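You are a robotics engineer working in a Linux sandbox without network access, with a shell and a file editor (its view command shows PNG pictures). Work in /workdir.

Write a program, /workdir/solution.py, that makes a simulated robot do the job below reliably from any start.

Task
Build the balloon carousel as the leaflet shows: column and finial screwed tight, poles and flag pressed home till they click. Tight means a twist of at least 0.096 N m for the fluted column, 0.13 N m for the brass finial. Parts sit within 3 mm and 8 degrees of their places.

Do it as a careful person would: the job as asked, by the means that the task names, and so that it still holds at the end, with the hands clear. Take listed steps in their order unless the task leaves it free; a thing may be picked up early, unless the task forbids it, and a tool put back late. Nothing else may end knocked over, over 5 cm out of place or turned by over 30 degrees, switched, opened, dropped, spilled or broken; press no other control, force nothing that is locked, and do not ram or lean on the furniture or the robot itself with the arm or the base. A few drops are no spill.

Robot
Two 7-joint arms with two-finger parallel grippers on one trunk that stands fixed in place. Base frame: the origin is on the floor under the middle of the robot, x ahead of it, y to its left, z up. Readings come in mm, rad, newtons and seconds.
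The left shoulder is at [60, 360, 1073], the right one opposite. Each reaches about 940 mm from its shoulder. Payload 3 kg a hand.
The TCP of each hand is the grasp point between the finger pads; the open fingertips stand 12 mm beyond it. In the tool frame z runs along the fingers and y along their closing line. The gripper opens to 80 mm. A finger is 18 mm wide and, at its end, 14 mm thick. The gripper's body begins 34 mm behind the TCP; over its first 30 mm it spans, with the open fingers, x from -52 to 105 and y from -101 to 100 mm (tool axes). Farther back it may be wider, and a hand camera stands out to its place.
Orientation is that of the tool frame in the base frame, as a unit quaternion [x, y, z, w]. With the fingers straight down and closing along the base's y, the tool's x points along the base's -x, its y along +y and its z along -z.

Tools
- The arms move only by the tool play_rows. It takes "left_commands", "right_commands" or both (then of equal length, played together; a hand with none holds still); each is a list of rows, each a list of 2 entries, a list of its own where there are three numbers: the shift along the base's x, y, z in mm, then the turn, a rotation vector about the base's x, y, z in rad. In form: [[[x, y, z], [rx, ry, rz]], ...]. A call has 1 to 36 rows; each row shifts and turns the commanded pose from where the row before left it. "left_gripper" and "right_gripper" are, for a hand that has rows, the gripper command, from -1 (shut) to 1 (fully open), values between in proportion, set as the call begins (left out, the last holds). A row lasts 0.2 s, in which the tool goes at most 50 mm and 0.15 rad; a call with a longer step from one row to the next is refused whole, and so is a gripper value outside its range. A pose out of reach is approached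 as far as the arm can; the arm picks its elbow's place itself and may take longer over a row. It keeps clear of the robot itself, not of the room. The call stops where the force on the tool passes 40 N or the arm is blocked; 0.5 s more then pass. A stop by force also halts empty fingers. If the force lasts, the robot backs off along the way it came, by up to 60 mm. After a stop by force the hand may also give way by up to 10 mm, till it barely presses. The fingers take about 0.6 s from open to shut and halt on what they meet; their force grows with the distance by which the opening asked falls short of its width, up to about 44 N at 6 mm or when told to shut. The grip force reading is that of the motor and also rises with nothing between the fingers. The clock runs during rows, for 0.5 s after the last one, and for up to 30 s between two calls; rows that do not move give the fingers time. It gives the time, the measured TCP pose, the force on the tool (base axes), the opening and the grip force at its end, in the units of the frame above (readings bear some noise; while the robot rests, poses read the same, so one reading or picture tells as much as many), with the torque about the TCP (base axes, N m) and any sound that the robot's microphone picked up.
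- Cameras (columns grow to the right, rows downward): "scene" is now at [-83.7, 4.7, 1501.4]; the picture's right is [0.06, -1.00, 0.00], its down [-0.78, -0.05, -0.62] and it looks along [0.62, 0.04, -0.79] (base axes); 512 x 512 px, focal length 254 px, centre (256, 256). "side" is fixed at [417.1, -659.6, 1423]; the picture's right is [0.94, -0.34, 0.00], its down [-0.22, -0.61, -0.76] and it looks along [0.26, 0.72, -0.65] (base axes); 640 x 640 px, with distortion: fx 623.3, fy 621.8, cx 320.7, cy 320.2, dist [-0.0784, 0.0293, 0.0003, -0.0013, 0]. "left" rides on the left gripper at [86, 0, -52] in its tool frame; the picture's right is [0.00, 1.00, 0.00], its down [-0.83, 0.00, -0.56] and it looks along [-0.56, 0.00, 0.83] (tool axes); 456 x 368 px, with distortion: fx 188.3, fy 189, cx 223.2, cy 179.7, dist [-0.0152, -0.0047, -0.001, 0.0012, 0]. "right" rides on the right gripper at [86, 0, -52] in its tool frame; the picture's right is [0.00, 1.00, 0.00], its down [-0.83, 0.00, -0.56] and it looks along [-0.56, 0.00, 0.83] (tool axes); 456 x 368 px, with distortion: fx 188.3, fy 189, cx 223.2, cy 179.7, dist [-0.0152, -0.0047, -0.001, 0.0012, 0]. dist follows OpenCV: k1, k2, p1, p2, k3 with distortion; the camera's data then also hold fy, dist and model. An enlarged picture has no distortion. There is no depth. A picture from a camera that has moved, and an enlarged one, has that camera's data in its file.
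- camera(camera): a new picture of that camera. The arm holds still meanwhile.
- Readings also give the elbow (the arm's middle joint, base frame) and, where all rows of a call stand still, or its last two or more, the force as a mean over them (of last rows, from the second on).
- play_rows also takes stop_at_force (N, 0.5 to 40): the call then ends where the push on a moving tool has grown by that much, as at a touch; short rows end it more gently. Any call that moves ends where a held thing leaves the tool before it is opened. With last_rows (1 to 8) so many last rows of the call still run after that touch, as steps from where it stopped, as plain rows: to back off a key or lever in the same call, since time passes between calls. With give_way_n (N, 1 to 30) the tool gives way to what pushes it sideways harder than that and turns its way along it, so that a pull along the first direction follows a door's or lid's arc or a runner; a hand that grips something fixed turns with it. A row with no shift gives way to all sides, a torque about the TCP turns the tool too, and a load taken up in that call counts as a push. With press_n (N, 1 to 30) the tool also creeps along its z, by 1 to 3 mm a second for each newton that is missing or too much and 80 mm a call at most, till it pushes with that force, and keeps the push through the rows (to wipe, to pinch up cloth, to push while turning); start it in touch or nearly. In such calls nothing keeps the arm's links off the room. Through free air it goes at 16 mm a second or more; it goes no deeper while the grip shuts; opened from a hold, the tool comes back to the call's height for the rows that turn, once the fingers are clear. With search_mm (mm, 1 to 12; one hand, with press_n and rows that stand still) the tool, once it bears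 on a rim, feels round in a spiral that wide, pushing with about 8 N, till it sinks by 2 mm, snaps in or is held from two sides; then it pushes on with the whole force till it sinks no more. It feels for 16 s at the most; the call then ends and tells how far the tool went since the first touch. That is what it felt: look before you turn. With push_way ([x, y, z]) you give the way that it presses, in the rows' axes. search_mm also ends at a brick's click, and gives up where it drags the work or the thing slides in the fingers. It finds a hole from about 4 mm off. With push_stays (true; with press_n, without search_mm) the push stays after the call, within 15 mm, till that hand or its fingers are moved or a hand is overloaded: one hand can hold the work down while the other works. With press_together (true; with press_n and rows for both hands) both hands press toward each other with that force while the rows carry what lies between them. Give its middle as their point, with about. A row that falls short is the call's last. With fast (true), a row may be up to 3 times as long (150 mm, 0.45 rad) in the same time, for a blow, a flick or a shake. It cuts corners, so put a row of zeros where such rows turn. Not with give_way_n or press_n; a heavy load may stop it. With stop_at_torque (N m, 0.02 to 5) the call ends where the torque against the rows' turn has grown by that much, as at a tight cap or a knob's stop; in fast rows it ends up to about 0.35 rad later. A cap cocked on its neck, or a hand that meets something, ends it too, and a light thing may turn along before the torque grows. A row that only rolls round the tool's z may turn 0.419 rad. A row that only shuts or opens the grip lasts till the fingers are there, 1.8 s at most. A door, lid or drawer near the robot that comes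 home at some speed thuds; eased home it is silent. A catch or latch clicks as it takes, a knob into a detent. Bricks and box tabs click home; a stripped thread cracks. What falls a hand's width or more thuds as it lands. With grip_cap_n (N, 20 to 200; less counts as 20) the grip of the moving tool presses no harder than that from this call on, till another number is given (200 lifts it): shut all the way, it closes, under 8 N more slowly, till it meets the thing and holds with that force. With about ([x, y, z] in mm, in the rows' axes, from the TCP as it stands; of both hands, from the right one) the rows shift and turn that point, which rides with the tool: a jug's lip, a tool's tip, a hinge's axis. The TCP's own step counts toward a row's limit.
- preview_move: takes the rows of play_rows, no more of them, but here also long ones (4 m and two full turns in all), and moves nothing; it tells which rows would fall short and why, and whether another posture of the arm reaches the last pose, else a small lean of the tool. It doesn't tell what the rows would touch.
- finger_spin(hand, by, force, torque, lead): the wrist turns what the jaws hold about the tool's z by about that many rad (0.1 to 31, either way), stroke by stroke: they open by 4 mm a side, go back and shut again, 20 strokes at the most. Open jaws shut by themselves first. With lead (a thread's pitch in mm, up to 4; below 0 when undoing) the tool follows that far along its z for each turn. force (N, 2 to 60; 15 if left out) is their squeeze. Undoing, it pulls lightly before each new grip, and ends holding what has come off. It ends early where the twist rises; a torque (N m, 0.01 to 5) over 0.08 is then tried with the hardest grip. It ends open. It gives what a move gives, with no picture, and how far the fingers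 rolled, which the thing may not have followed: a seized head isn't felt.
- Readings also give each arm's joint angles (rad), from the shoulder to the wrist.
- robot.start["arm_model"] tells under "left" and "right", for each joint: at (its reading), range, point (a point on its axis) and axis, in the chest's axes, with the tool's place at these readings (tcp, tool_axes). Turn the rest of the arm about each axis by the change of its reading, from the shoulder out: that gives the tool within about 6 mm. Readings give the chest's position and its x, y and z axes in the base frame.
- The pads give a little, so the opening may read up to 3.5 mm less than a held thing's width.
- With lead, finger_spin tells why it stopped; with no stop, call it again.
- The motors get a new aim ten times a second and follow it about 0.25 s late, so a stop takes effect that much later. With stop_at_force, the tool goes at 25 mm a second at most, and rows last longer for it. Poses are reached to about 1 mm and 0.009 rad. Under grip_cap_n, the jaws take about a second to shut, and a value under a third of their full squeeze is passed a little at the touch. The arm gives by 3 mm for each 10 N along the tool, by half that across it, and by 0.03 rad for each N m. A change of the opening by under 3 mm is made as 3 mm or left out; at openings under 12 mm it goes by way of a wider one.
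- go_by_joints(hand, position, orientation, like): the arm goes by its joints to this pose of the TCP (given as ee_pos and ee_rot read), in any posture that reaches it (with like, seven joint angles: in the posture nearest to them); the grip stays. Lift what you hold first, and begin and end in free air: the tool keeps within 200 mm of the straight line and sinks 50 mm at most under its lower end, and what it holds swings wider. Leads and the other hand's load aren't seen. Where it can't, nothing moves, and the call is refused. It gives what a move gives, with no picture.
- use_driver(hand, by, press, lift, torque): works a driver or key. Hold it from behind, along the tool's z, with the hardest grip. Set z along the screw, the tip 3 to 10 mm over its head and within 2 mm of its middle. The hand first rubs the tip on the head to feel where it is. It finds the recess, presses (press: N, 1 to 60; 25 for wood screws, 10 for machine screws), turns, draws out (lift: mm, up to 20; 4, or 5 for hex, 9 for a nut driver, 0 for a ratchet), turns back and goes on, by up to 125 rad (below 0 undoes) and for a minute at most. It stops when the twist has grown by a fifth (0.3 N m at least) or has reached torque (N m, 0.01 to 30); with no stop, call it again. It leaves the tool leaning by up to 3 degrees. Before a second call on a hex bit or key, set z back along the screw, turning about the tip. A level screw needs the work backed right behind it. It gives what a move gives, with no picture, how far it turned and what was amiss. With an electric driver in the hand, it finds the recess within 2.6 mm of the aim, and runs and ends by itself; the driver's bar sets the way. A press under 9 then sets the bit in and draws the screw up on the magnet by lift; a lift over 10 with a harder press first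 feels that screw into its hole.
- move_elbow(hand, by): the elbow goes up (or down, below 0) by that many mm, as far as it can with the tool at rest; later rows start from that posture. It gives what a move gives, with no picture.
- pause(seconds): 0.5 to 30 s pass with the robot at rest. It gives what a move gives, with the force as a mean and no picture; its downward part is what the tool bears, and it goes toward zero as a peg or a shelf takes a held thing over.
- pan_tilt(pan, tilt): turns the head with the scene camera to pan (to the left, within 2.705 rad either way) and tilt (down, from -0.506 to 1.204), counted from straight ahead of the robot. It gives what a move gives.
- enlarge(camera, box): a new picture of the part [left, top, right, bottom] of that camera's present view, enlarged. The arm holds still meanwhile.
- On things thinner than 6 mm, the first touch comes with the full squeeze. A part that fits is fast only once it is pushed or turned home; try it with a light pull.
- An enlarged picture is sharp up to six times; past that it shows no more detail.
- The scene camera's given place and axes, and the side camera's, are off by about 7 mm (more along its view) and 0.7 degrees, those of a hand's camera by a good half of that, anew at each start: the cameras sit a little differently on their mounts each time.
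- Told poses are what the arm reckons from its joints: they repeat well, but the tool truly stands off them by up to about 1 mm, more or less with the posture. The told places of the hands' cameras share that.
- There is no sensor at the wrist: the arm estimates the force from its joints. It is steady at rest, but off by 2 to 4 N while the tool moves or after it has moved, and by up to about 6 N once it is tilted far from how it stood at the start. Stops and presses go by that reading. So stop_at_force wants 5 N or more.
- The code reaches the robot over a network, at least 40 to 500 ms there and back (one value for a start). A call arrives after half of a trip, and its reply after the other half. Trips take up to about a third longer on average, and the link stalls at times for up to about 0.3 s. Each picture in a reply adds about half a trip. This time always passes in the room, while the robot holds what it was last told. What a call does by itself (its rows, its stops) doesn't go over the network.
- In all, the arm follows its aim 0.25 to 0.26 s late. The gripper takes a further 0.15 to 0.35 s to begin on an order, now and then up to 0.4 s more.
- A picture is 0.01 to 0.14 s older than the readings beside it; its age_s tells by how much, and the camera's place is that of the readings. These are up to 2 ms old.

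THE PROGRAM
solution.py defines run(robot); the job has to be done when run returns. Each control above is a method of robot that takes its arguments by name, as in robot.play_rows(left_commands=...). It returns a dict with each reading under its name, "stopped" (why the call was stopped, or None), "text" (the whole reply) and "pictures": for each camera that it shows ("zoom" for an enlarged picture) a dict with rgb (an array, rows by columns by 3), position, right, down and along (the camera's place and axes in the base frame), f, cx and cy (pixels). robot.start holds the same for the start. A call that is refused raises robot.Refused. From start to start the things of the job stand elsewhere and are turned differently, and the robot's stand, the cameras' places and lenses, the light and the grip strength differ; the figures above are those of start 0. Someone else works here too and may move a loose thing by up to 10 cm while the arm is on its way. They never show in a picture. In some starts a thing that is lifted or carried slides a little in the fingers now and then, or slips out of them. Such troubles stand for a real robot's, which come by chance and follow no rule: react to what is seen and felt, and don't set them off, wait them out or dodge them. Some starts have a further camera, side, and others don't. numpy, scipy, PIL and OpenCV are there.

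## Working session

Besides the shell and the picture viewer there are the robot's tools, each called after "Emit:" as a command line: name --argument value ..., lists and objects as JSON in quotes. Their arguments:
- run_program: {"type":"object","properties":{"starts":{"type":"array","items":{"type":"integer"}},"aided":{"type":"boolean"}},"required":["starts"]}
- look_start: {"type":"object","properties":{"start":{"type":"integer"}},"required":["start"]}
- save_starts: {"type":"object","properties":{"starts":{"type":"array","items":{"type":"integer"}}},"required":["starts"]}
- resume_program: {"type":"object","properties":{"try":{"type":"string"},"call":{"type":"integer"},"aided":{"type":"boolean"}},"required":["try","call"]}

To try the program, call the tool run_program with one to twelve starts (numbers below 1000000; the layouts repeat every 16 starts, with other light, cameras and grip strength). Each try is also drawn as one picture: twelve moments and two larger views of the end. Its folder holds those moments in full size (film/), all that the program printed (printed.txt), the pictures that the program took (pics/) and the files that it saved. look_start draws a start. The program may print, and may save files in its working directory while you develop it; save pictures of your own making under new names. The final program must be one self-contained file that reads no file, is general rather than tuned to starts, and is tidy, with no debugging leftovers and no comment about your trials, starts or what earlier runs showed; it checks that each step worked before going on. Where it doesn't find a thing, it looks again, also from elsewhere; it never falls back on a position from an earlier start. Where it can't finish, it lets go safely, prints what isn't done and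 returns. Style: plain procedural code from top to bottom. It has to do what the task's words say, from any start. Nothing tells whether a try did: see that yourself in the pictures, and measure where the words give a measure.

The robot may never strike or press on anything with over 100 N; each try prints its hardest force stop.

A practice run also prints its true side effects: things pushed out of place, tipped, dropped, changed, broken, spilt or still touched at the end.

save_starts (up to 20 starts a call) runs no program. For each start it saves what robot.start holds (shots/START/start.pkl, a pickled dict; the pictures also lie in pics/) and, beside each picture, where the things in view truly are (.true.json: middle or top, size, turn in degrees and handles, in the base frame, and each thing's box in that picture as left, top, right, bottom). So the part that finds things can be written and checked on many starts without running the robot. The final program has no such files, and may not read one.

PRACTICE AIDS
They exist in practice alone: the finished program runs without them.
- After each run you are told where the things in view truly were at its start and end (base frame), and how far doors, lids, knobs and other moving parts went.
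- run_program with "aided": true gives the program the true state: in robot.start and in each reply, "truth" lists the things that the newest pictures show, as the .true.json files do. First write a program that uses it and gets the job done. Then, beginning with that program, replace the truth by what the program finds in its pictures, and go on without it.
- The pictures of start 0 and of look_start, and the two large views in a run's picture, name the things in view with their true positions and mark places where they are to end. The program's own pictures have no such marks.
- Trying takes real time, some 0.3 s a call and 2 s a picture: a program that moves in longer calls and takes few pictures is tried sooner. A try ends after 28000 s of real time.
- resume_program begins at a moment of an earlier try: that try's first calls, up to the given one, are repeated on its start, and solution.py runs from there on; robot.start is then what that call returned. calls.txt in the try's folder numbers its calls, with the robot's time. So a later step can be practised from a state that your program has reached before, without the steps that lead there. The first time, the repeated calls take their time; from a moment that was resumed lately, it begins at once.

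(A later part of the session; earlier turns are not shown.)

```bash
cd /workdir && cat src/e_arms.py
```

```text
# ---------------------------------------------------------------- the arms

ELBOW_IN = np.array([-0.2, 0.2, 1, 0, 0, 0, 0])  # a change of the joints that swings an arm away from the wall


def other(hand):
    return HANDS[1 - HANDS.index(hand)]


def read_arms(start):
    chest = (np.array(start["chest position"]), np.array(start["chest axes"]).T)
    for hand in HANDS:
        model = {key: np.array(value, float) for key, value in start["arm_model"][hand].items()}
        arms[hand] = dict(at=model["at"], range=model["range"], point=place_points(chest, model["point"]),
                          axis=unit(model["axis"] @ chest[1].T),
                          tool=compose(chest, (model["tcp"], turn(turn_vector(model["tool_axes"].T)))))


def arm_chain(hand, joints):
    """For many sets of joint angles: the tool's poses, and a point on each joint's axis and that axis."""
    arm = arms[hand]
    link, points, axes = (np.zeros((len(joints), 3)), np.tile(LEVEL, (len(joints), 1, 1))), [], []
    for point, axis, angle in zip(arm["point"], arm["axis"], (joints - arm["at"]).T):
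        points.append(link[0] + link[1] @ point)
        axes.append(link[1] @ axis)
        turned = link[1] @ turn(np.outer(angle, axis))
        link = (points[-1] - turned @ point, turned)
    return compose(link, arm["tool"]), np.stack(points, 1), np.stack(axes, 1)


def solve_joints(hand, poses, joints):
    """Joint angles that reach the poses, sought from the given ones with the elbow's swivel kept; and which do."""
    low, high = arms[hand]["range"].T + [[0.08], [-0.08]]
    low[3] = 0.6
    joints, active = joints.copy(), np.arange(len(joints))
    for _ in range(25):
        tool, points, axes = arm_chain(hand, joints[active])
        miss = np.concatenate([(poses[0][active] - tool[0]) / 300,
                               turn_vector(poses[1][active] @ tool[1].transpose(0, 2, 1))], 1)
        slopes = np.concatenate([np.cross(axes, tool[0][:, None] - points) / 300, axes], 2)
        slopes[:, 2] = 0
        step = (slopes @ np.linalg.solve(slopes.transpose(0, 2, 1) @ slopes + 1e-3 * np.eye(6), miss[..., None]))[..., 0]
        joints[active] += step / np.maximum(1, np.abs(step[:, :6]).max(1, keepdims=True) / 0.4)
        joints[:, :6] = np.clip(joints[:, :6], low[:6], high[:6])
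        active = active[np.abs(miss).max(1) > 1e-3]
        if not len(active):
            break
    middle = (low[6] + high[6]) / 2
    joints[:, 6] = wrap(joints[:, 6] - middle) + middle
    reached = (joints[:, 6] > low[6]) & (joints[:, 6] < high[6])
    reached[active] = False
    return joints, reached


def arm_balls(tool, points, axes):
    """An arm from its shoulder to its flange as balls, for many postures."""
    shoulder, upper, elbow, wrist = (points[:, joint] for joint in (0, 2, 3, 5))
    hinge, side, fingers = axes[:, 3], axes[:, 5], tool[1][:, :, 2]
    back = axes[:, 4] * np.sign((axes[:, 4] * (elbow - wrist)).sum(1, keepdims=True))
    balls = [(shoulder + 0.7 * (upper - shoulder), 65), (elbow + 52 * hinge, 65), (elbow - 52 * hinge, 65),
             (wrist + 330 * back, 62), (wrist + 260 * back, 60), (wrist + 180 * back + 45 * side, 50),
             (wrist + 95 * back + 75 * side, 48), (wrist + 80 * side, 56), (wrist - 5 * side, 54),
             (tool[0] - 245 * fingers, 50), (tool[0] - 200 * fingers, 50), (tool[0] - 140 * fingers, 52)]
    return np.stack([np.column_stack([centre, np.full(len(centre), radius)]) for centre, radius in balls], 1)


def obstacles(hand, near, reach, skip):
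    """The loose and the fitted parts, the leaflets and the other arm as balls, as far as they are near some places."""
    balls = [state["sheet"]] + [balls_at(kind_of(name), pose) for name, pose in things.items() if name not in skip]
    if other(hand) not in skip:
        chain = arm_chain(other(hand), joints_of(other(hand))[None])
        gripper = place_points(chain[0], np.array([[0, -65, -65], [0, 0, -65], [0, 65, -65], [85, 0, -65], [0, 0, -15]]))
        balls += [arm_balls(*chain)[0] + [0, 0, 0, 15], np.column_stack([gripper[0], np.full(5, 68)])]
    balls = np.concatenate(balls)
    return balls[cKDTree(near.reshape(-1, 3)).query(balls[:, :3])[0] < reach + balls[:, 3]]


def ball_gap(balls, others):
    """For each set of balls, the least gap to other balls and to the wall."""
    gap = state["wall"] - (balls[..., 1] + balls[..., 3]).max(1)
    for ball in balls.transpose(1, 0, 2) if len(others) else ():
        gap = np.minimum(gap, (cdist(ball[:, :3], others[:, :3]) - others[:, 3]).min(1) - ball[:, 3])
    return gap


def hand_gap(hand, tool, opening, skip=()):
    """For many poses of the tool, the least gap between the hand and anything else."""
    boxes = hand_boxes(opening)
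    corners = place_points(tool, np.concatenate([grid(*zip(low, high)) for low, high in boxes]))
    over = corners[..., 2] - state["table"] - on_map(state["heights"], corners)
    gap = np.minimum(2 * over.min(1), state["wall"] - corners[..., 1].max(1))
    balls = obstacles(hand, tool[0], 185, skip).astype(np.float32)
    if len(balls):
        local = ((balls[:, :3] - tool[0][:, None]) @ tool[1]).astype(np.float32)
        for low, high in boxes.astype(np.float32):
            outside = local - np.clip(local, low, high)
            gap = np.minimum(gap, (np.sqrt(np.einsum("nmi,nmi->nm", outside, outside)) - balls[:, 3]).min(1))
    return gap


def arm_gap(hand, joints, skip=()):
    """For many postures, the least gap between the arm and anything else, less a margin."""
    balls = arm_balls(*arm_chain(hand, joints))
    over = (balls[..., 2] - balls[..., 3]).min(1) - state["table"] - 30
    return np.minimum(ball_gap(balls, obstacles(hand, balls[..., :3], 110, skip)), over) - 6


def load_gap(hand, tool):
    """For many poses of the tool, the least gap between the part that it holds and anything else."""
    balls = balls_at(kind_of(load["name"]), compose(tool, load["pose"]))
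    over = balls[..., 2] - balls[..., 3] - state["table"] - on_map(state["heights"], balls[..., :3])
    return np.minimum(ball_gap(balls, obstacles(hand, balls[..., :3], 50, [])), over.min(1))


def rank_postures(hand, tool, opening, skip=(), least=2.0):
    """For many poses of the tool, the best posture of the arm and its cost, which is infinite where there is none."""
    gap = hand_gap(hand, tool, opening, skip)
    shoulder = arms[hand]["point"][0]
    free = np.flatnonzero((gap > least) & (np.linalg.norm(tool[0] - shoulder, axis=1) < 1000))
    best, costs = np.zeros((len(gap), 7)), np.full(len(gap), np.inf)
    for swivel in (0.0, -0.5, 0.5, -1.0) if len(free) else ():
        seeds = np.tile([0, 0.5, swivel, 1.7, 0, 1.0, 0], (len(free), 1))
        bearing = np.arctan2(*(tool[0][free] - shoulder)[:, 1::-1].T)
        seeds[:, 0] = bearing * arms[hand]["axis"][0, 2] - 0.7 * swivel
        joints, reached = solve_joints(hand, (tool[0][free], tool[1][free]), seeds)
        room = np.minimum(arm_gap(hand, joints, skip), 40)
        slack = np.abs(joints[..., None] - arms[hand]["range"]).min((1, 2))
        cost = (0.3 * abs(swivel) + 5 / np.maximum(room, 0.1) + 5 / np.minimum(gap[free], 25)
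                + 3 * np.maximum(0.5 - slack, 0) + 3 * np.maximum(0.9 - joints[:, 3], 0)
                + 5 * np.maximum(0.4 - joints[:, 5], 0) + 0.3 * np.maximum(np.abs(joints[:, 4]) - 1, 0)
                + np.abs(joints - joints_of(hand)) @ [0, 0, 0.2, 0, 0, 0, 0.04])
        better = reached & (room > 0) & (cost < costs[free])
        best[free[better]], costs[free[better]] = joints[better], cost[better]
    return best, costs


def rank_descents(hand, tool, hover, opening, skip):
    """For many poses of the tool, the posture from which to come straight down on each, and its cost."""
    joints, costs = rank_postures(hand, tool, opening, skip)
    good = np.flatnonzero(np.isfinite(costs))
    if len(good):
        low, hover = (tool[0][good], tool[1][good]), np.broadcast_to(hover, costs.shape)[good, None]
        above, clear = solve_joints(hand, raised(low, hover), joints[good])
        clear &= (arm_gap(hand, above, skip) > 0) & (np.abs(above - joints[good]).max(1) < 0.8)
        for share in np.arange(1, 7) / 6:
            clear &= hand_gap(hand, raised(low, share * hover), opening, skip) > 2
        joints[good], costs[good[~clear]] = above, np.inf
    return joints, costs


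def cheapest(costs, count):
    return [choice for choice in np.argsort(costs)[:count] if np.isfinite(costs[choice])]


def between(start, end):
    """Postures on the straight way between two, at short steps."""
    return np.linspace(start, end, 2 + int(np.abs((end - start) * [1, 1, 1, 1, 0.5, 0.5, 0.3]).max() / 0.012))


def route(hand, goal):
    """Postures that lead up, across and down again to a goal without touching anything; None if there are none."""
    def gaps(joints):
        tool = arm_chain(hand, joints)[0]
        gap = hand_gap(hand, tool, opening_of(hand))
        return np.minimum(gap, load_gap(hand, tool)) if holds(hand) else gap

    def clear(path, margin):
        return all(arm_gap(hand, part).min() > min(margin / 2 + 2, arm_room) and gaps(part).min() > margin
                   for part in (path[::5], path))

    arm_room = arm_gap(hand, np.array([joints_of(hand), goal])).min() - 1
    lifts = np.array([0, 20, 45, 75, 110, 150, 200, 260])
    ladders = []
    for end in (joints_of(hand), goal):
        ends = np.tile(end, (len(lifts), 1))
        place, axes = arm_chain(hand, ends)[0]
        inward = unit((arms[hand]["point"][0] - place) * [1, 1, 0]) * np.maximum(lifts - 110, 0)[:, None] * 0.5
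        rungs = solve_joints(hand, (place + np.outer(lifts, UP) + inward, axes), ends)[0]
        rungs[:, 6] = end[6] + wrap(rungs[:, 6] - end[6])
        gap = gaps(rungs)
        usable = np.logical_and.accumulate((gap > min(gap[0] - 3, 5)) & (arm_gap(hand, rungs) > min(arm_room, 3)))
        ladders.append([(lift, rung) for lift, rung, good in zip(lifts, rungs, usable) if good])
    ways = sorted(((up + down + 500 * bend, start, end, bend) for up, start in ladders[0] for down, end in ladders[1]
                   for bend in (0, 0.3, 0.6, 1.0)), key=lambda way: way[0])
    for margin in (18, 8, 3):
        for _, start, end, bend in ways:
            way = [start, (start + end) / 2 + bend * ELBOW_IN, end] if bend else [start, end]
            path = np.concatenate([between(*leg) for leg in zip(way, way[1:])])[::2]
            place = arm_chain(hand, path)[0][0]
            high = np.linalg.norm((place[0] - place[-1])[:2]) < 70 or place[:, 2].min() > state["table"] + 185
            if (high or holds(hand) or margin < 8) and clear(path, margin):
                return [joints_of(hand), *way, goal]
    return None


# ---------------------------------------------------------------- moving

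STILL = [[0.0, 0.0, 0.0], [0.0, 0.0, 0.0]]


def note(reply):
    state["reading"] = reply
    state["clicks"] += bool(re.search(r"heard:.*(snap|click)", reply.get("text", "")))
    return reply


def tool_pose(hand):
    reading = state["reading"]
    return np.array(reading[f"{hand}_ee_pos"]), Rotation.from_quat(reading[f"{hand}_ee_rot"]).as_matrix()


def joints_of(hand):
    return np.array(state["reading"][f"{hand}_joint angles"])


def opening_of(hand):
    return state["reading"][f"{hand}_opening"]


def holds(hand):
    return load.get("hand") == hand


def play(robot, hand, rows, **options):
    return note(robot.play_rows(**{f"{hand}_commands": np.asarray(rows, float).tolist()}, **options))


def grip(robot, hand, opening, **options):
    """Drive the jaws to an opening, and tell the one that they come to."""
    play(robot, hand, [STILL], **{f"{hand}_gripper": float(np.clip(opening / 40 - 1, -1, 1))}, **options)
    return opening_of(hand)


def shift(robot, hand, way, swing=(0, 0, 0), step=20, **options):
    """Shift and turn the tool along a straight line."""
    count = int(np.clip(np.ceil(max(np.linalg.norm(way) / step, np.linalg.norm(swing) / 0.12)), 1, 36))
    return play(robot, hand, [[np.divide(way, count), np.divide(swing, count)]] * count, **options)


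def move(robot, hand, pose, **options):
    place, axes = tool_pose(hand)
    return shift(robot, hand, pose[0] - place, turn_vector(pose[1] @ axes.T), **options)


def go_by_joints(robot, hand, joints):
    place, axes = arm_chain(hand, joints[None])[0]
    return note(robot.go_by_joints(hand=hand, position=place[0].tolist(), like=joints.tolist(),
                                   orientation=Rotation.from_matrix(axes[0]).as_quat().tolist()))


def sweep(robot, hand, start, end):
    """Follow the straight way between two postures gently, by rows."""
    place, axes = arm_chain(hand, between(start, end))[0]
    steps = np.maximum(np.linalg.norm(np.diff(place, axis=0), axis=1) / 30,
                       np.linalg.norm(turn_vector(axes[1:] @ axes[:-1].transpose(0, 2, 1)), axis=1) / 0.1)
    gone = np.r_[0, np.cumsum(steps)]
    picks = np.minimum(np.searchsorted(gone, np.linspace(0, gone[-1], 2 + int(gone[-1]))[1:]), len(gone) - 1)
    now = tool_pose(hand)
    place, axes = np.concatenate([[now[0]], place[picks]]), np.concatenate([[now[1]], axes[picks]])
    return play(robot, hand, np.stack([np.diff(place, axis=0), turn_vector(axes[1:] @ axes[:-1].transpose(0, 2, 1))], 1))


def travel(robot, hand, goal):
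    """Take an arm to a posture; tells whether there was a way."""
    way = route(hand, goal) or []
    for leg, (start, end) in enumerate(zip(way, way[1:])):
        gentle = holds(hand) or leg in (0, len(way) - 2)
        size = np.abs(end - start) * ([1.2, 1.2, 1.2, 1.2, 1.2, 1.2, 0.8] if gentle else [1, 1, 1, 1, 0.6, 0.6, 0.3])
        stops = np.linspace(start, end, 2 + int(size.max()))
        for first, last in zip(stops, stops[1:]) if size.max() > 0.002 else ():
            reply = sweep(robot, hand, first, last) if gentle else go_by_joints(robot, hand, last)
            if not reply["stopped"] and np.abs(joints_of(hand) - last).max() > 0.15:
                reply = go_by_joints(robot, hand, last)
            if reply["stopped"]:
                raise Setback(reply["stopped"])
    return bool(way)


def reach_one(robot, hand, tool, extra=0.0):
    """Bring a hand to the handiest of many poses; tells whether it can reach one."""
    joints, costs = rank_postures(hand, tool, opening_of(hand), least=8)
    return any(travel(robot, hand, joints[choice]) for choice in cheapest(costs + extra, 8))


def park(robot, hand):
    """Take an arm back from the table, out of the other one's way."""
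    places = grid([400, 460, 520, 580], [160, 210, 260, 320, 380], [1160])
    extra = (places[:, 0] - 1.5 * places[:, 1]) / 150
    places[:, 1] *= np.sign(arms[hand]["point"][0, 1])
    extra += 9 * (places[:, 1] > state["wall"] - 215)
    if tool_pose(hand)[0][2] < 1150:
        reach_one(robot, hand, (places, np.tile(FINGERS_DOWN, (len(places), 1, 1))), extra)


def take_turn(robot, hand):
    """Give a hand the room to itself, and reckon heights as its arm does."""
    park(robot, other(hand))
    state["table"] = state["levels"].get(hand, state["table"])
```

```bash
cd /workdir && cat src/f_look.py src/g_take.py
```

```text
# ---------------------------------------------------------------- looking

# the hand, its place, and how far to the left (in pixels) its pictures are aimed
VIEWPOINTS = (("right", (580, -300, 1080), 0), ("right", (620, -110, 1080), -20),
              ("left", (600, 170, 1080), 55), ("left", (620, 20, 1080), 25))
ZOOM_HEIGHT = 373 / 456


def enlarge(robot, hand, centre, half):
    """An enlarged view from a hand's camera, of a box given by its middle and half its width."""
    frame = np.array(state["lens"][hand]["rgb"].shape[1::-1])
    half = np.minimum(np.array([half, half * ZOOM_HEIGHT]), frame / 2)
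    centre = np.clip(centre, half, frame - half)
    reply = robot.enlarge(camera=hand, box=[int(edge) for edge in (*(centre - half), *(centre + half))])
    return make_view(hand, reply["pictures"]["zoom"], opening_of(hand))


def snap(robot, hand, points, margin):
    """An enlarged view that shows some points with a margin round them."""
    lens = state["lens"][hand]
    wide = dict(hand=hand, told=compose(tool_pose(hand), (CAMERA_AT, CAMERA_AXES)), f=lens["f"],
                centre=np.array([lens["cx"], lens["cy"]]))
    pixels, depth = project(wide, points)
    margin = margin * lens["f"] / depth[:, None]
    low, high = (pixels - margin).min(0), (pixels + margin).max(0)
    return enlarge(robot, hand, (low + high) / 2, max(34, *((high - low) / [2.2, 2.2 * ZOOM_HEIGHT])))


def snap_part(robot, hand, name, pose, margin):
    balls = balls_at(kind_of(name), pose)
    return snap(robot, hand, balls[:, :3], balls[:, 3:] + margin)


def aim_camera(robot, hand, point, distance, bearing, lean):
    """Point a hand's camera at a place, from about the given tool heading and lean of the view."""
    off = grid(np.arange(-3, 4) * 0.25, [-0.4, -0.2, 0, 0.2, 0.4], [0, 35, 80])
    axes = about(2, bearing + off[:, 0]) @ about(1, CAMERA_LEAN - lean - off[:, 1]) @ FINGERS_DOWN
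    eye = point - (axes @ CAMERA_AXES[:, 2]) * (distance + off[:, 2:])
    return reach_one(robot, hand, (eye - axes @ CAMERA_AT, axes), np.abs(off) @ [2, 2, 0.015])


def survey(robot, attempt):
    """Pictures of the whole table from four places, which differ from one attempt to the next."""
    views = []
    for hand, place, aside in VIEWPOINTS:
        if not holds(hand):
            take_turn(robot, hand)
            grip(robot, hand, 80)
            steps = (np.arange(3) + attempt) % 3
            places = place + np.outer(steps, [20, -35 * np.sign(place[1]), 0])
            if reach_one(robot, hand, (places, np.tile(FINGERS_DOWN, (3, 1, 1))), np.arange(3)):
                middle = state["lens"][hand]["cx"] + aside
                views += [enlarge(robot, hand, (middle + column, row), 70) for row in (110, 205) for column in (-66, 66)]
    return views


def scan(robot, place, bearing):
    """Pictures of the table round a place, from close by."""
    hand = "left" if place[1] > 0 else "right"
    take_turn(robot, hand)
    if not aim_camera(robot, hand, place, 320, bearing, 0.4):
        return []
    middle = np.array([state["lens"][hand]["cx"], state["lens"][hand]["cy"]])
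    return [enlarge(robot, hand, middle + tile, 62) for tile in grid([-58, 58], [-52, 40])]


def circle_base(robot):
    """Pictures of the base from several sides, by both hands."""
    views = []
    for hand, side in (("left", 1), ("right", -1)):
        take_turn(robot, hand)
        for bearing, lean in ((0.9, 0.6), (-0.3, 0.85), (-1.4, 0.5), (-2.6, 0.45), (-3.3, 0.1)):
            if aim_camera(robot, hand, things["base"][0] + 40 * UP, 240, side * bearing, lean):
                views.append(snap_part(robot, hand, "base", things["base"], 16))
    return views


def set_base(pose):
    """Note the base's pose; the parts on it go along."""
    things["base"] = pose
    things.update({name: compose(pose, seat) for name, seat in seats.items()})


def find_base(views):
    """Find the base anew; of its four like headings it is given the one nearest to the last."""
    last = things.get("base")
    if last:
        pose, sure = settle_pose(views, "base", last)
        if sure > 0.45:
            return set_base(pose)
    for name in seats:
        things.pop(name)
    heights = np.arange(640, 860, 15) if not state["table"] else [state["table"] + BASE_TOP]
    pose, sure = search(views, "base", grid(np.arange(500, 950, 8), np.arange(-400, 450, 8), heights))
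    if last:
        pose = (pose[0], about(2, wrap(heading(pose[1]) - heading(last[1]), np.pi / 2)) @ last[1]) if sure > 0.25 else last
    if pose:
        set_base(pose)
    if sure <= 0.25:
        raise Setback("the base is not to be seen")


def settle_in(robot, attempt):
    """Learn the room and the hands' cameras, and find the base. Returns pictures of the whole table."""
    views = survey(robot, attempt)
    state["white"] = {hand: balance_white([view for view in views if view["hand"] == hand]) for hand in HANDS}
    things.clear()
    find_base(views)
    state["table"] = things["base"][0][2]
    map_room(views)
    state["heights"] = np.full(state["heights"].shape, 160.0)
    around = circle_base(robot)
    bases = {hand: calibrate(around + views, hand) for hand in HANDS}
    state["levels"] = {hand: base[0][2] for hand, base in bases.items()}
    set_base(((bases["left"][0] + bases["right"][0]) / 2, bases["left"][1]))
    state["table"] = things["base"][0][2]
    map_room(views)
    return views


def take_stock(robot, attempt):
    """Find the base and the loose parts afresh; those that don't show are sought from closer by."""
    if state["levels"]:
        views = survey(robot, attempt)
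        find_base(views)
    else:
        views = settle_in(robot, attempt)
    if load:
        return
    loose = [name for name in SEARCH_ORDER if name not in seats]
    for name in loose:
        things.pop(name, None)
    places = grid([620, 820], np.linspace(-380, state["wall"] - 120, 4), [state["table"]])
    places = places[np.argsort(np.linalg.norm(places - state.get("lost_at", places[-1]), axis=1))]
    for count, place in enumerate([None, *places]):
        if place is not None:
            views += scan(robot, place, (attempt + count) % 3 - 1.0)
        map_table(views)
        for name in loose:
            if name not in things:
                pose, sure = search(views, name, spots_for(name))
                if sure > 0.38:
                    things[name] = pose
        if all(name in things for name in loose):
            break
    map_table(views)


def begin(robot):
    """Forget all, and take the room to be tight until it has been seen."""
    for record in (state, things, seats, load):
        record.clear()
    state["clicks"] = 0
    note(robot.start)
    read_arms(robot.start)
    blank = np.zeros((len(MAP_X), len(MAP_Y)))
    balls = arm_balls(*arm_chain("left", joints_of("left")[None]))[0]
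    state.update(offset={hand: np.zeros(6) for hand in HANDS}, lens=robot.start["pictures"], table=0.0, levels={},
                 boards=blank, around_boards=blank, heights=blank, back=np.full(len(MAP_Y), MAP_X[-1]),
                 sheet=np.zeros((0, 4)), wall=(balls[:, 1] + balls[:, 3]).max() + 10, dice=np.random.default_rng(0),
                 doubt=0.0)


# ---------------------------------------------------------------- planning how to take a part

# the height at which the jaws take a part, its width there, and the height that the fingertips have to stay over
GRIPS = dict(base=(48, 8, 43.5), column=(115, 5.4, 104), pole=(110, 5.8, 31), balloon=(35, 30.4, 2),
             canopy=(32, 23.8, 27.5), finial=(8, 24.8, 2), flag=(12, 13.9, 2))
FALLEN_GRIPS = dict(column=(75, 23.6), pole=(50, 5.8))
SQUEEZE = dict(balloon=25)
PITCHES = np.arange(-4, 5) * 0.2
YAWS = np.arange(24) * np.pi / 12


def grasps(name, skews):
    """Poses of the tool from which a part can be taken with level jaws, and what goes with them."""
    kind, (place, axes) = kind_of(name), things[name]
    height, width, floor = GRIPS[kind]
    if tilt(axes) < 0.2:
        floor += place[2]
        yaws = heading(axes) + np.array([0, np.pi]) if kind == "flag" else YAWS
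    else:
        height, width = FALLEN_GRIPS.get(kind, (height, width))
        floor = lowest(kind, things[name]) - min(drop_of(name, things[name]), 0) + 1.6
        yaws = np.arctan2(axes[1, 2], axes[0, 2]) + grid([0, np.pi], skews).sum(1)
    yaw, pitch = grid(yaws, [0] if kind == "flag" and tilt(axes) < 0.2 else PITCHES).T
    points = np.tile(place + axes[:, 2] * height, (len(yaw), 1))
    points[:, 2] = np.maximum(points[:, 2], floor + 12 * np.cos(pitch) + 9 * np.abs(np.sin(pitch)))
    top = balls_at(kind, things[name]) @ [0, 0, 1, 1]
    return dict(tool=(points, about(2, yaw) @ about(1, pitch) @ FINGERS_DOWN), height=height, width=width,
                opening=width + 13, hover=max(38, top.max() - points[:, 2].min() + 33))


def slant_of(held):
    """The angle between a held part's axis and the fingers; zero if it hangs straight from them."""
    return np.arctan2(held[1][..., 0, 2], -held[1][..., 2, 2])


def rank_goals(hand, held, opening, goals, skip):
    """For a part held in some way, the posture from which to lower it to each of its goals, and its cost."""
    tool = compose(goals["poses"], invert(held))
    joints, costs = rank_descents(hand, tool, goals["hover"], opening, skip)
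    return joints, costs + goals["costs"]


def plan_grasp(name, goals, skews):
    """The hand, the grasp and the posture that best suit both taking a part and bringing it to one of its goals."""
    ways = grasps(name, skews)
    held = compose(invert(ways["tool"]), things[name])
    slants = slant_of(held).round(1)
    best = dict(cost=np.inf)
    for hand in HANDS:
        joints, costs = rank_descents(hand, ways["tool"], ways["hover"], ways["opening"], [other(hand)])
        costs += state["doubt"] * state["dice"].random(len(costs)) + 6 * np.abs(held[1][:, 1, 2])
        if goals["upright"]:
            costs += np.where(np.abs(slants) < 1.65, 2 * np.abs(slants) + (slants != 0), np.inf)
        tried = []
        for choice in cheapest(costs, 99):
            if costs[choice] < best["cost"] and (slants[choice] not in tried or not goals["upright"]) and len(tried) < 8:
                tried.append(slants[choice])
                one = (held[0][choice], held[1][choice])
                cost = costs[choice] + rank_goals(hand, one, ways["opening"], goals, [other(hand), name])[1].min()
                if cost < best["cost"]:
                    best = dict(cost=cost, hand=hand, choice=choice, joints=joints[choice], opening=ways["opening"])
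    return best if np.isfinite(best["cost"]) else None


# ---------------------------------------------------------------- taking a part

def steer(robot, hand, tool, point=np.zeros(3)):
    """Move the tool to a pose, and true up the place of a point that rides with it."""
    aim = tool[0] + tool[1] @ point
    reply = move(robot, hand, tool, step=10)
    for _ in range(3):
        miss = aim - place_points(tool_pose(hand), point[None])[0]
        if reply["stopped"] or np.linalg.norm(miss * [1, 1, 0.4]) < 0.35:
            break
        reply = shift(robot, hand, miss)
    if reply["stopped"]:
        raise Setback(reply["stopped"])


def lower(robot, hand, depth, force=7):
    """Go straight down till the tool is pushed back with some force; tells how much of the depth is left."""
    goal = tool_pose(hand)[0] - depth * UP
    for limit in (force, force + 2):
        shift(robot, hand, (goal - tool_pose(hand)[0]) * UP, step=3.5, stop_at_force=limit)
        left = tool_pose(hand)[0][2] - goal[2]
        if left < 1.2 or state["reading"][f"{hand}_force"][2] > 0.6 * force:
            break
    return left


def lift(robot, hand, height):
    reply = shift(robot, hand, height * UP, step=10)
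    if reply["stopped"]:
        raise Setback(reply["stopped"])


def locate(views, name):
    """See whether a loose part is where it is thought to be; tells how far it is from there."""
    kind, before = kind_of(name), things[name]
    mark_sight(views, name)
    pose, sure = settle_pose(views, name, before)
    if sure * min(1.0, float(colour_score(views, name, pose))) < 0.36:
        pose, sure = search(views, name, before[0] + before[1] @ key_of(kind) + grid(*[np.arange(-30, 31, 3)] * 3))
    if sure < 0.36:
        state["lost_at"] = before[0]
        raise Setback(f"the {name} is not where it was")
    things[name] = pose
    set_base(things["base"])
    ends = on_axis(0, length_of(kind), 2)
    return np.linalg.norm(place_points(pose, ends) - place_points(before, ends), axis=1).max()


def look_closely(robot, name):
    """Measure a loose part from two sides."""
    middle = things[name][0] + things[name][1][:, 2] * length_of(kind_of(name)) / 2
    hand, views = "left" if middle[1] > 0 else "right", []
    take_turn(robot, hand)
    for bearing, lean in ((-0.8, 0.55), (0.6, 0.35)):
        if aim_camera(robot, hand, middle, 200, bearing * np.sign(middle[1]), lean):
            views.append(snap_part(robot, hand, name, things[name], 25))
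    if views:
        locate(views, name)


def pick_up(robot, name, goals, skews=(0,)):
    """Take a part, in a way that suits its goals, without lifting it yet; tells whether there is such a way."""
    for _ in range(4):
        plan = plan_grasp(name, goals, skews)
        if not plan:
            return False
        hand, standing = plan["hand"], tilt(things[name][1]) < 0.2
        take_turn(robot, hand)
        grip(robot, hand, plan["opening"])
        if not travel(robot, hand, plan["joints"]):
            state["doubt"] += 1
        elif (locate([snap_part(robot, hand, name, things[name], 14)], name) < 6
              and standing == (tilt(things[name][1]) < 0.2)):
            break
    else:
        raise Setback(f"the hand does not get over the {name}")
    ways = grasps(name, skews)
    tool = tuple(part[plan["choice"]] for part in ways["tool"])
    steer(robot, hand, raised(tool, ways["hover"]))
    if lower(robot, hand, tool_pose(hand)[0][2] - tool[0][2]) > 3:
        raise Setback(f"the fingers met something over the {name}")
    if state["reading"]["stopped"]:
        lift(robot, hand, 1.5)
    width = grip(robot, hand, 0, grip_cap_n=SQUEEZE.get(kind_of(name), 200))
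    if not max(1.2, ways["width"] - 6) < width < ways["width"] + 5:
        raise Setback(f"the fingers missed the {name}")
    place, axes = compose(invert(tool_pose(hand)), things[name])
    grasped = place + axes[:, 2] * ways["height"]
    if abs(slant_of((place, axes))) < 0.1:  # the pads' grooves set it straight
        axes = about(2, heading(axes)) @ np.diag([1.0, -1.0, -1.0])
        grasped[0] = 0
    load.update(name=name, hand=hand, pose=(grasped * [1, 0, 1] - axes[:, 2] * ways["height"], axes), width=width,
                height=ways["height"], opening=ways["opening"], hover=ways["hover"], origin=things[name])
    if name != "base":
        del things[name]
    return True


def load_pose():
    return compose(tool_pose(load["hand"]), load["pose"])


def check_load():
    """Make sure that the part is still between the jaws."""
    if load and opening_of(load["hand"]) < max(0.9, load["width"] - 4.5):
        state["lost_at"], name = load_pose()[0], load["name"]
        load.clear()
        raise Setback(f"the {name} slipped out of the fingers")


def look_at_load(robot):
    """Measure how the part sits in the fingers; tells how sure that is."""
    check_load()
    hand, name, kind = load["hand"], load["name"], kind_of(load["name"])
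    view = snap_part(robot, hand, name, load_pose(), 9)
    pose, frame = compose(view["tool"], load["pose"]), view["tool"][1]
    if abs(slant_of(load["pose"])) < 0.03:
        ways, spread = frame.T[1:] * [[0.15], [1]], [0.25, 0.5, 4, 0.006, 0.002, 0.05]
    else:
        ways, spread = (frame @ CAMERA_AXES).T[:2] * [[0.3], [0.6]], [2, 0.5, 2, 0.03, 0.1, 0.03]
    if kind in ("balloon", "finial", "flag"):
        spread[3:5] = np.maximum(spread[3:5], 0.03)
    pose = slide([view], kind, pose, [name], ways, 10)[0]
    pose, sure = fit([view], kind, pose, [name], spread, frame, load["height"], (3, 2.5, 2, 1.5, 1, 0.6, 0.4))
    if sure > 0.3:
        load["pose"] = compose(invert(view["tool"]), pose)
    return sure


def carry(robot, goals):
    """Bring the held part over the handiest of its goals; tells which that is, or None if none can be reached."""
    joints, costs = rank_goals(load["hand"], load["pose"], load["opening"], goals, [])
    return next((choice for choice in cheapest(costs, 6) if travel(robot, load["hand"], joints[choice])), None)


def release(robot):
    """Open the jaws and draw the hand up and away."""
    hand, opening, hover = load["hand"], load["opening"], load["hover"]
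    load.clear()
    grip(robot, hand, opening)
    lift(robot, hand, hover)


def free_spots(around, reach, room, skip):
    """Places on the bare table round a point, and what it costs that they have less room than wished."""
    spots = np.r_[around[:2], state["table"]] + grid(*[np.arange(-reach, reach + 1, 10)] * 2, [0])
    taken = (state["heights"] > 0) | (MAP_X[:, None] < state["front"]) | (MAP_X[:, None] > state["back"] - 40)
    edge = on_map(ndimage.distance_transform_edt(~taken & (MAP_Y < state["wall"] - 60)) * CELL, spots)
    balls = np.concatenate([balls_at(kind_of(name), pose) for name, pose in things.items() if name not in skip])
    gap = (cdist(spots[:, :2], balls[:, :2]) - balls[:, 3]).min(1)
    return spots, np.minimum(edge, gap), np.maximum(room - gap, 0) / 15


def spare_goals(name, pose):
    """Free places near the robot where a part can be laid as it lies, with its top toward the nearer shoulder."""
    spots, gap, costs = free_spots(np.array([640.0, pose[0][1]]), 120, 130, [name])
    costs += np.where(gap > 25 + length_of(kind_of(name)) / 2, np.linalg.norm(spots - [630, pose[0][1], 0], axis=1) / 80, np.inf)
    picks = []
    for choice in cheapest(costs, 400):
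        if len(picks) < 3 and all(np.linalg.norm(spots[choice] - spots[pick]) > 45 for pick in picks):
            picks.append(choice)
    spot, swing = grid(picks, YAWS[::2]).T
    spot, axes = spot.astype(int), about(2, swing) @ pose[1]
    places = spots[spot] - axes[:, :, 2] * [1, 1, 0] * length_of(kind_of(name)) / 2
    places[:, 2] += pose[0][2] - lowest(kind_of(name), pose) + 1
    return dict(poses=(places, axes), hover=35, costs=costs[spot] + 4 * axes[:, 0, 2], upright=False)


def lay_down(robot, goals):
    """Put the held part on the table."""
    if carry(robot, goals) is None:
        raise Setback(f"there is no way to lay the {load['name']} down")
    lower(robot, load["hand"], lowest(kind_of(load["name"]), load_pose()) - state["table"] + 1, 6)
    things[load["name"]] = load_pose()
    release(robot)
```

```bash
cd /workdir && cat src/h_build.py src/i_finish.py
```

```text
# ---------------------------------------------------------------- putting the parts on

# a part's seat over the base's foot; and over that seat, the height at which it meets its place and one that it
# only gets under when it has gone in
FITS = dict(column=(42, 12, 8), pole=(31, 11, 7), balloon=(60, 93, 85), canopy=(134, 47, 3), finial=(172, 9, 7.3),
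            flag=(193, 8, 6))
QUARTERS = dict(red=0, yellow=1, green=2, blue=3)  # counter-clockwise, seen from above
PENNANT_QUARTERS = 1.5


def bring_base_near(robot):
    """Slide the base by its stud to where both hands reach it and have room, unless it stands there."""
    place, axes = things["base"]
    spots, gap, costs = free_spots(place, 200, 115, ["base"])
    shoulders = np.array([arms[hand]["point"][0, :2] for hand in HANDS])
    way = np.linalg.norm((spots - place)[:, :2], axis=1)
    costs += np.maximum(cdist(spots[:, :2], shoulders).max(1) - 745, 0) / 10 + way / 100 + 1.5 * (way > 5)
    side = round(len(spots) ** 0.5)
    steps = (side // 2 + np.multiply.outer(np.linspace(0, 1, 20), (spots - place)[:, :2] / 10)).transpose(2, 0, 1)
    narrowest = ndimage.map_coordinates(gap.reshape(side, side), steps, order=1, mode="nearest").min(0)
    costs[(way > 5) & ((narrowest < min(76, gap[way.argmin()] - 2)) | (gap < 76))] = np.inf
    best = costs.argmin()
    goals = dict(poses=(spots[best][None], axes[None]), hover=38, costs=0, upright=True)
    if way[best] > 5 and pick_up(robot, "base", goals):
        hand, way = load["hand"], (spots[best] - things["base"][0]) * [1, 1, 0]
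        shift(robot, hand, 2.5 * UP)
        shift(robot, hand, way, step=6, stop_at_force=22)
        shift(robot, hand, -2.5 * UP)
        set_base((np.r_[load_pose()[0][:2], state["table"]], things["base"][1]))
        release(robot)
        look_at_base(robot, hand)


def quarter_of(name):
    """Which of the base's four sockets a fitted pole or balloon is at."""
    return round(np.arctan2(seats[name][0][1], seats[name][0][0]) / (np.pi / 2)) % 4


def pennant_heading():
    return heading(things["base"][1]) + (quarter_of("balloon red") + PENNANT_QUARTERS) * np.pi / 2


def seat_goals(name):
    """The poses at which a part may be let go on the carousel."""
    kind = kind_of(name)
    seat, entry, _ = FITS[kind]
    places = [np.zeros(3)]
    if kind == "pole":
        places = np.delete(SOCKETS, [quarter_of(pole) for pole in POLES if pole in seats], 0)
    elif kind == "balloon":
        places = SOCKETS
        if "balloon red" in seats:
            places = [SOCKETS[(quarter_of("balloon red") + QUARTERS[name.split()[1]]) % 4]]
    heights = {"balloon": [28, 42, 58, 75], "flag": [2]}.get(kind, [0])
    which, yaw, height = grid(range(len(places)), YAWS[::6] if kind == "canopy" else YAWS, heights).T
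    places = np.array(places)[which.astype(int)] + seat * UP
    poses = compose(things["base"], (places + np.outer(height, UP), about(2, yaw)))
    costs = height / 25
    if kind == "flag":
        costs += 0.3 * np.abs(wrap(heading(poses[1]) - pennant_heading()))
    return dict(poses=poses, hover=entry + (40 if kind == "flag" else 16) - height, costs=costs, upright=True,
                seats=places, heights=height)


def look_at_base(robot, hand, swing=0.0):
    """Measure the base, or the canopy on it, from where a hand is; it may have been turned clockwise by some angle."""
    name = "canopy" if "canopy" in seats else "base"
    seat = seats.get(name, (np.zeros(3), LEVEL))
    place, axes = compose((np.r_[things["base"][0][:2], state["table"]], things["base"][1]), seat)
    view = snap(robot, hand, place + key_of(name) + ring(60, 0, 8), 14)
    tries = [slide([view], name, (place, about(2, -angle) @ axes), [name], LEVEL[:2], 5)
             for angle in np.arange(0, swing + 0.01, 0.04)]
    pose = max(tries, key=lambda option: option[1])[0]
    pose, sure = fit([view], name, pose, [name], [3, 3, 0.5, 0.002, 0.002, 0.1])
    if sure < 0.33:
        raise Setback("the base is not where it was")
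    place, axes = compose(pose, invert(seat))
    set_base((place, about(2, heading(axes))))


def look_at_tip(robot, hand, name):
    """Measure the top end of a fitted part."""
    kind = kind_of(name)
    tip = UP * length_of(kind)
    view = snap(robot, hand, place_points(things[name], np.array([tip, tip - 20 * UP])), 14)
    pose = slide([view], kind, things[name], [name], LEVEL[:2], 2.5)[0]
    pose, sure = fit([view], kind, pose, [name], [1.5, 1.5, 0.4, 0.003, 0.003, 0.01], reaches=(1.5, 1, 0.6, 0.4))
    return place_points(pose if sure > 0.3 else things[name], tip[None])[0]


def look_at_seat(robot, seat):
    """Measure where the held part has to go."""
    hand, name = load["hand"], load["name"]
    things[name] = load_pose()
    try:
        look_at_base(robot, hand)
        place = place_points(things["base"], seat[None])[0]
        post = {"finial": "column", "flag": "finial"}.get(name)
        if kind_of(name) == "balloon":
            post = min(POLES, key=lambda pole: np.linalg.norm(seats[pole][0] - seat))
        if post:
            place[:2] = look_at_tip(robot, hand, post)[:2]
        return place
    finally:
        del things[name]


def inspect(robot, hand, name, allowed, swing=0.0):
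    """See that a part is on the carousel, at most so far over its seat; tells how far that is."""
    kind = kind_of(name)
    look_at_base(robot, hand, swing)
    view = snap_part(robot, hand, name, things[name], 12)
    pose = slide([view], kind, things[name], [name], np.array([UP, 0.2 * view["tool"][1][:, 1]]), 7)[0]
    pose, sure = fit([view], kind, pose, [name], [0.4, 0.4, 4, 0.02, 0.02, 0.3 if kind == "flag" else 0.01], pivot=0)
    height = pose[0][2] - things["base"][0][2] - FITS[kind][0]
    if sure < 0.3 or height > allowed:
        state["lost_at"] = things.pop(name)[0]
        del seats[name]
        raise Setback(f"the {name} is not in its place")
    seats[name] = (np.r_[seats[name][0][:2], FITS[kind][0] + max(height, 0)],
                   things["base"][1].T @ about(2, heading(pose[1])))
    set_base(things["base"])
    return height


def press(robot, hand, force):
    play(robot, hand, [STILL] * 12, press_n=force, push_way=[0, 0, -1])


def hold_over(robot, place, height):
    """Hold the part upright at a height over a place, with the canopy's eyelets over the poles."""
    axes = load_pose()[1]
    axes = turn(np.cross(axes[:, 2], UP)) @ axes
    if load["name"] == "canopy":
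        axes = about(2, wrap(heading(things["base"][1]) - heading(axes), np.pi / 2)) @ axes
    steer(robot, load["hand"], compose((place + height * UP, axes), invert(load["pose"])), load["pose"][0])


def put_on(robot, name):
    """Bring the held part to the carousel and lower it into its place."""
    hand, (_, entry, inside) = load["hand"], FITS[kind_of(name)]
    take_turn(robot, hand)
    goals = seat_goals(name)
    choice = carry(robot, goals)
    if choice is None:
        raise Setback(f"there is no way to bring the {name} to its place")
    seat, stop, state["clicks"] = goals["seats"][choice], goals["heights"][choice], 0
    for attempt in range(4):
        for _ in range(3):
            look_at_load(robot)
            place, pose = look_at_seat(robot, seat), load_pose()
            if np.linalg.norm((pose[0] - place)[:2]) < 2.5 and tilt(pose[1]) < 0.04:
                break
            hold_over(robot, place, stop + goals["hover"][choice])
        hold_over(robot, place, entry + 4)
        lower(robot, hand, load_pose()[0][2] - place[2] - stop + 1.5 * (stop < 10), 6)
        check_load()
        if load_pose()[0][2] - place[2] > inside and attempt:
            play(robot, hand, [STILL] * 4, press_n=9, search_mm=3, push_way=[0, 0, -1])
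            lower(robot, hand, max(load_pose()[0][2] - place[2] - stop, 0.5), 6)
        if load_pose()[0][2] - place[2] < inside:
            if kind_of(name) == "pole":
                press(robot, hand, 20)
            height = 0 if kind_of(name) == "balloon" else np.clip(load_pose()[0][2] - place[2], 0, inside)
            seats[name] = (seat + height * UP, things["base"][1].T @ about(2, heading(load_pose()[1])))
            set_base(things["base"])
            load["hover"] = max(25, length_of(kind_of(name)) - load["height"] + 26, entry - stop + 5)
            return release(robot)
        lift(robot, hand, place[2] + stop + goals["hover"][choice] - load_pose()[0][2])
    raise Setback(f"the {name} does not go in")


def shift_aside(robot, name):
    """Lay a loose part where it is handier; tells whether there is a way to."""
    goals = spare_goals(name, things[name])
    if not pick_up(robot, name, goals, (0, -0.4, 0.4, -0.8, 0.8)):
        return False
    lift(robot, load["hand"], load["hover"])
    lay_down(robot, goals)
    return True


def clear_the_way(robot):
    """Bring out the parts that the hands would not get at behind the finished carousel."""
    place, axes = things["base"]
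    coming = {f"{kind} to come {number}": (place + axes @ socket + FITS[kind][0] * UP, axes)
              for number, socket in enumerate(SOCKETS) for kind in ("pole", "balloon")}
    coming.update({f"{kind} to come": (place + FITS[kind][0] * UP, axes) for kind in ("column", "canopy")})
    for name in (*BALLOONS, "finial", "flag"):
        if name in things and np.linalg.norm(things[name][0] - place) < 260:
            things.update(coming)
            ways = grasps(name, (0,))
            costs = [rank_descents(hand, ways["tool"], ways["hover"], ways["opening"], [other(hand)])[1] for hand in HANDS]
            for stand_in in coming:
                del things[stand_in]
            if np.isfinite(costs).sum() < 2:
                shift_aside(robot, name)


def fetch(robot, name):
    """Take a part so that it can go on the carousel; one that lies badly for that is first laid better."""
    if name not in things:
        raise Setback(f"the {name} is not to be seen")
    for attempt in range(4):
        if attempt or tilt(things[name][1]) > 0.2:
            look_closely(robot, name)
        if pick_up(robot, name, seat_goals(name)):
            return lift(robot, load["hand"], load["hover"])
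        shift_aside(robot, name)
    raise Setback(f"there is no way to take the {name}")


# ---------------------------------------------------------------- making the parts fast

# a thread's pitch, the turn that runs it down, and a twist that is safely over the one asked for
THREADS = dict(column=(1.25, 18.5, 0.15), finial=(1.0, 37.5, 0.18))
ROLL_STEP = 0.06
UPRIGHT_GRIPS = dict(column=(107, 24.6), pole=(105, 5.8), finial=(14.5, 24.8), flag=(14.5, 13.9))


def come_down_on(robot, name, yaws=YAWS, swing=0.0):
    """Bring open jaws straight down round a fitted part, ready to turn by some angle; tells which hand it is."""
    height, width = UPRIGHT_GRIPS[kind_of(name)]
    hover, ways = length_of(kind_of(name)) - height + 26, []
    places, axes = np.tile(things[name][0] + height * UP, (len(yaws), 1)), about(2, yaws) @ FINGERS_DOWN
    for hand in HANDS:
        joints, costs = rank_descents(hand, (places, axes), hover, width + 13, [name, other(hand)])
        costs += (np.abs(joints[:, 6] - swing / 2 - arms[hand]["range"][6].mean()) / 2) ** 4
        costs += np.linalg.norm(tool_pose(hand)[0] - places[0]) / 200 + state["doubt"] * state["dice"].random(len(costs))
        ways += [(costs[choice], hand, choice, joints[choice]) for choice in cheapest(costs, 3)]
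    for _, hand, choice, joints in sorted(ways, key=lambda way: way[0]):
        take_turn(robot, hand)
        grip(robot, hand, width + 13)
        if travel(robot, hand, joints):
            inspect(robot, hand, name, FITS[kind_of(name)][2])
            tool = (np.r_[look_at_tip(robot, hand, name)[:2], things[name][0][2] + height], axes[choice])
            steer(robot, hand, raised(tool, hover))
            if lower(robot, hand, hover) > 3:
                raise Setback(f"the fingers met something over the {name}")
            steer(robot, hand, tool)
            return hand
    raise Setback(f"the hand does not get over the {name}")


def come_away(robot, hand, name):
    height, width = UPRIGHT_GRIPS[kind_of(name)]
    grip(robot, hand, width + 13)
    lift(robot, hand, length_of(kind_of(name)) - height + 26)


def sink_to(name, height):
    """Note how far over its seat a fitted part is."""
    seats[name][0][2] = FITS[kind_of(name)][0] + height
    set_base(things["base"])


def run_down(robot, hand, name):
    """Spin the part between the jaws down its thread till the twist rises."""
    lead, turns, _ = THREADS[name]
    (place, axes), wrist = tool_pose(hand), joints_of(hand)[6]
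    height, total = seats[name][0][2] - FITS[name][0], 0.0
    for _ in range(8):
        text = note(robot.finger_spin(hand=hand, by=13, force=20, torque=0.1, lead=lead))["text"]
        total += sum(map(float, re.findall(r"fingers rolled: *(-?[\d.]*\d)", text)))
        shift(robot, hand, np.zeros(3), (joints_of(hand)[6] - wrist) * UP)
        sunk = min(total * lead / (2 * np.pi), height)
        sink_to(name, height - sunk)
        steer(robot, hand, (place - sunk * UP, axes))
        if "rose to the torque" in text or total > turns + 12:
            break


def roll(robot, hand, steps):
    """Roll the tool clockwise in short steps; tells the twist against it after each."""
    return [play(robot, hand, [[np.zeros(3), -ROLL_STEP * UP]])[f"{hand}_ft_torque"][2] for _ in range(steps)]


def screw_tight(robot, name):
    """Run a part down its thread, then turn it on till the arm feels more twist than with empty jaws."""
    for _ in range(4):
        hand = come_down_on(robot, name, swing=-1.5)
        run_down(robot, hand, name)
        enough = np.mean(roll(robot, hand, 9)[1:]) + THREADS[name][2]
        grip(robot, hand, 0, grip_cap_n=200)
        twists = roll(robot, hand, 9)
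        while np.mean(twists[-6:]) < enough and len(twists) < 20:
            twists += roll(robot, hand, 1)
        come_away(robot, hand, name)
        height = inspect(robot, hand, name, FITS[name][2], ROLL_STEP * len(twists) + 0.1)
        if np.mean(twists[-6:]) >= enough and height < 2.2:
            return
    raise Setback(f"the {name} does not get tight")


def press_home(robot, name):
    """Press a pole or the flag down till it clicks; the flag's pennant is first turned the way the leaflet shows."""
    forces = [20, 25, 30]
    for _ in range(8):
        if state["clicks"] or not forces:
            break
        if name == "flag":
            swing = wrap(pennant_heading() - heading(things[name][1]))
            hand = come_down_on(robot, name, heading(things[name][1]) + np.array([0, np.pi]), np.clip(swing, -1.6, 1.6))
            swing = wrap(pennant_heading() - heading(things[name][1]))
        else:
            hand, swing = come_down_on(robot, name), 0.0
        grip(robot, hand, 0, grip_cap_n=200)
        before = heading(tool_pose(hand)[1])
        shift(robot, hand, np.zeros(3), np.clip(swing, -1.6, 1.6) * UP)
        seats[name] = (seats[name][0], about(2, heading(tool_pose(hand)[1]) - before) @ seats[name][1])
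        if abs(swing) < 0.3:
            press(robot, hand, forces.pop(0))
        set_base(things["base"])
        come_away(robot, hand, name)
        inspect(robot, hand, name, FITS[kind_of(name)][2])
    if not state["clicks"]:
        raise Setback(f"the {name} does not click")
    sink_to(name, 0)


# ---------------------------------------------------------------- the job

STEPS = ("column", *POLES, *BALLOONS, "canopy", "finial", "flag")
SETBACKS = 14


def fit_part(robot, name):
    """Do one step of the leaflet, from wherever it was left."""
    kind = kind_of(name)
    if name not in seats:
        if not load:
            fetch(robot, name)
        hand = load["hand"]
        put_on(robot, name)
        inspect(robot, hand, name, 3 if kind in ("balloon", "canopy") else FITS[kind][2])
    if kind in THREADS:
        screw_tight(robot, name)
    elif kind in ("pole", "flag"):
        press_home(robot, name)
    sink_to(name, 0)


def back_off(robot):
    """Get the hands up from the work; one that holds nothing is opened first."""
    note(robot.pause(seconds=1))
    for hand in HANDS:
        height = tool_pose(hand)[0][2] - state["table"]
        if height < 260:
            if not holds(hand):
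                grip(robot, hand, min(80, opening_of(hand) + 13))
            shift(robot, hand, 45 * UP, step=10)
    check_load()


def finish(robot):
    """Lay down what is still held and draw both arms back."""
    if load:
        lay_down(robot, spare_goals(load["name"], load["origin"]))
    for hand in HANDS:
        park(robot, hand)


def run(robot):
    begin(robot)
    todo = list(STEPS)
    for attempt in range(SETBACKS):
        try:
            if attempt:
                back_off(robot)
            take_stock(robot, attempt)
            if not seats and not load:
                bring_base_near(robot)
                clear_the_way(robot)
            while todo:
                fit_part(robot, todo[0])
                todo.pop(0)
                state["doubt"] = 0.0
            break
        except (Setback, robot.Refused) as trouble:
            print(f"Looking again, as {trouble}.")
            state["doubt"] += 0.7
    for step in (back_off, finish)[not todo:]:
        try:
            step(robot)
        except (Setback, robot.Refused) as trouble:
            print(f"While drawing back: {trouble}.")
    print("Not done: " + ", ".join(todo) if todo else "The carousel is built.")
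```

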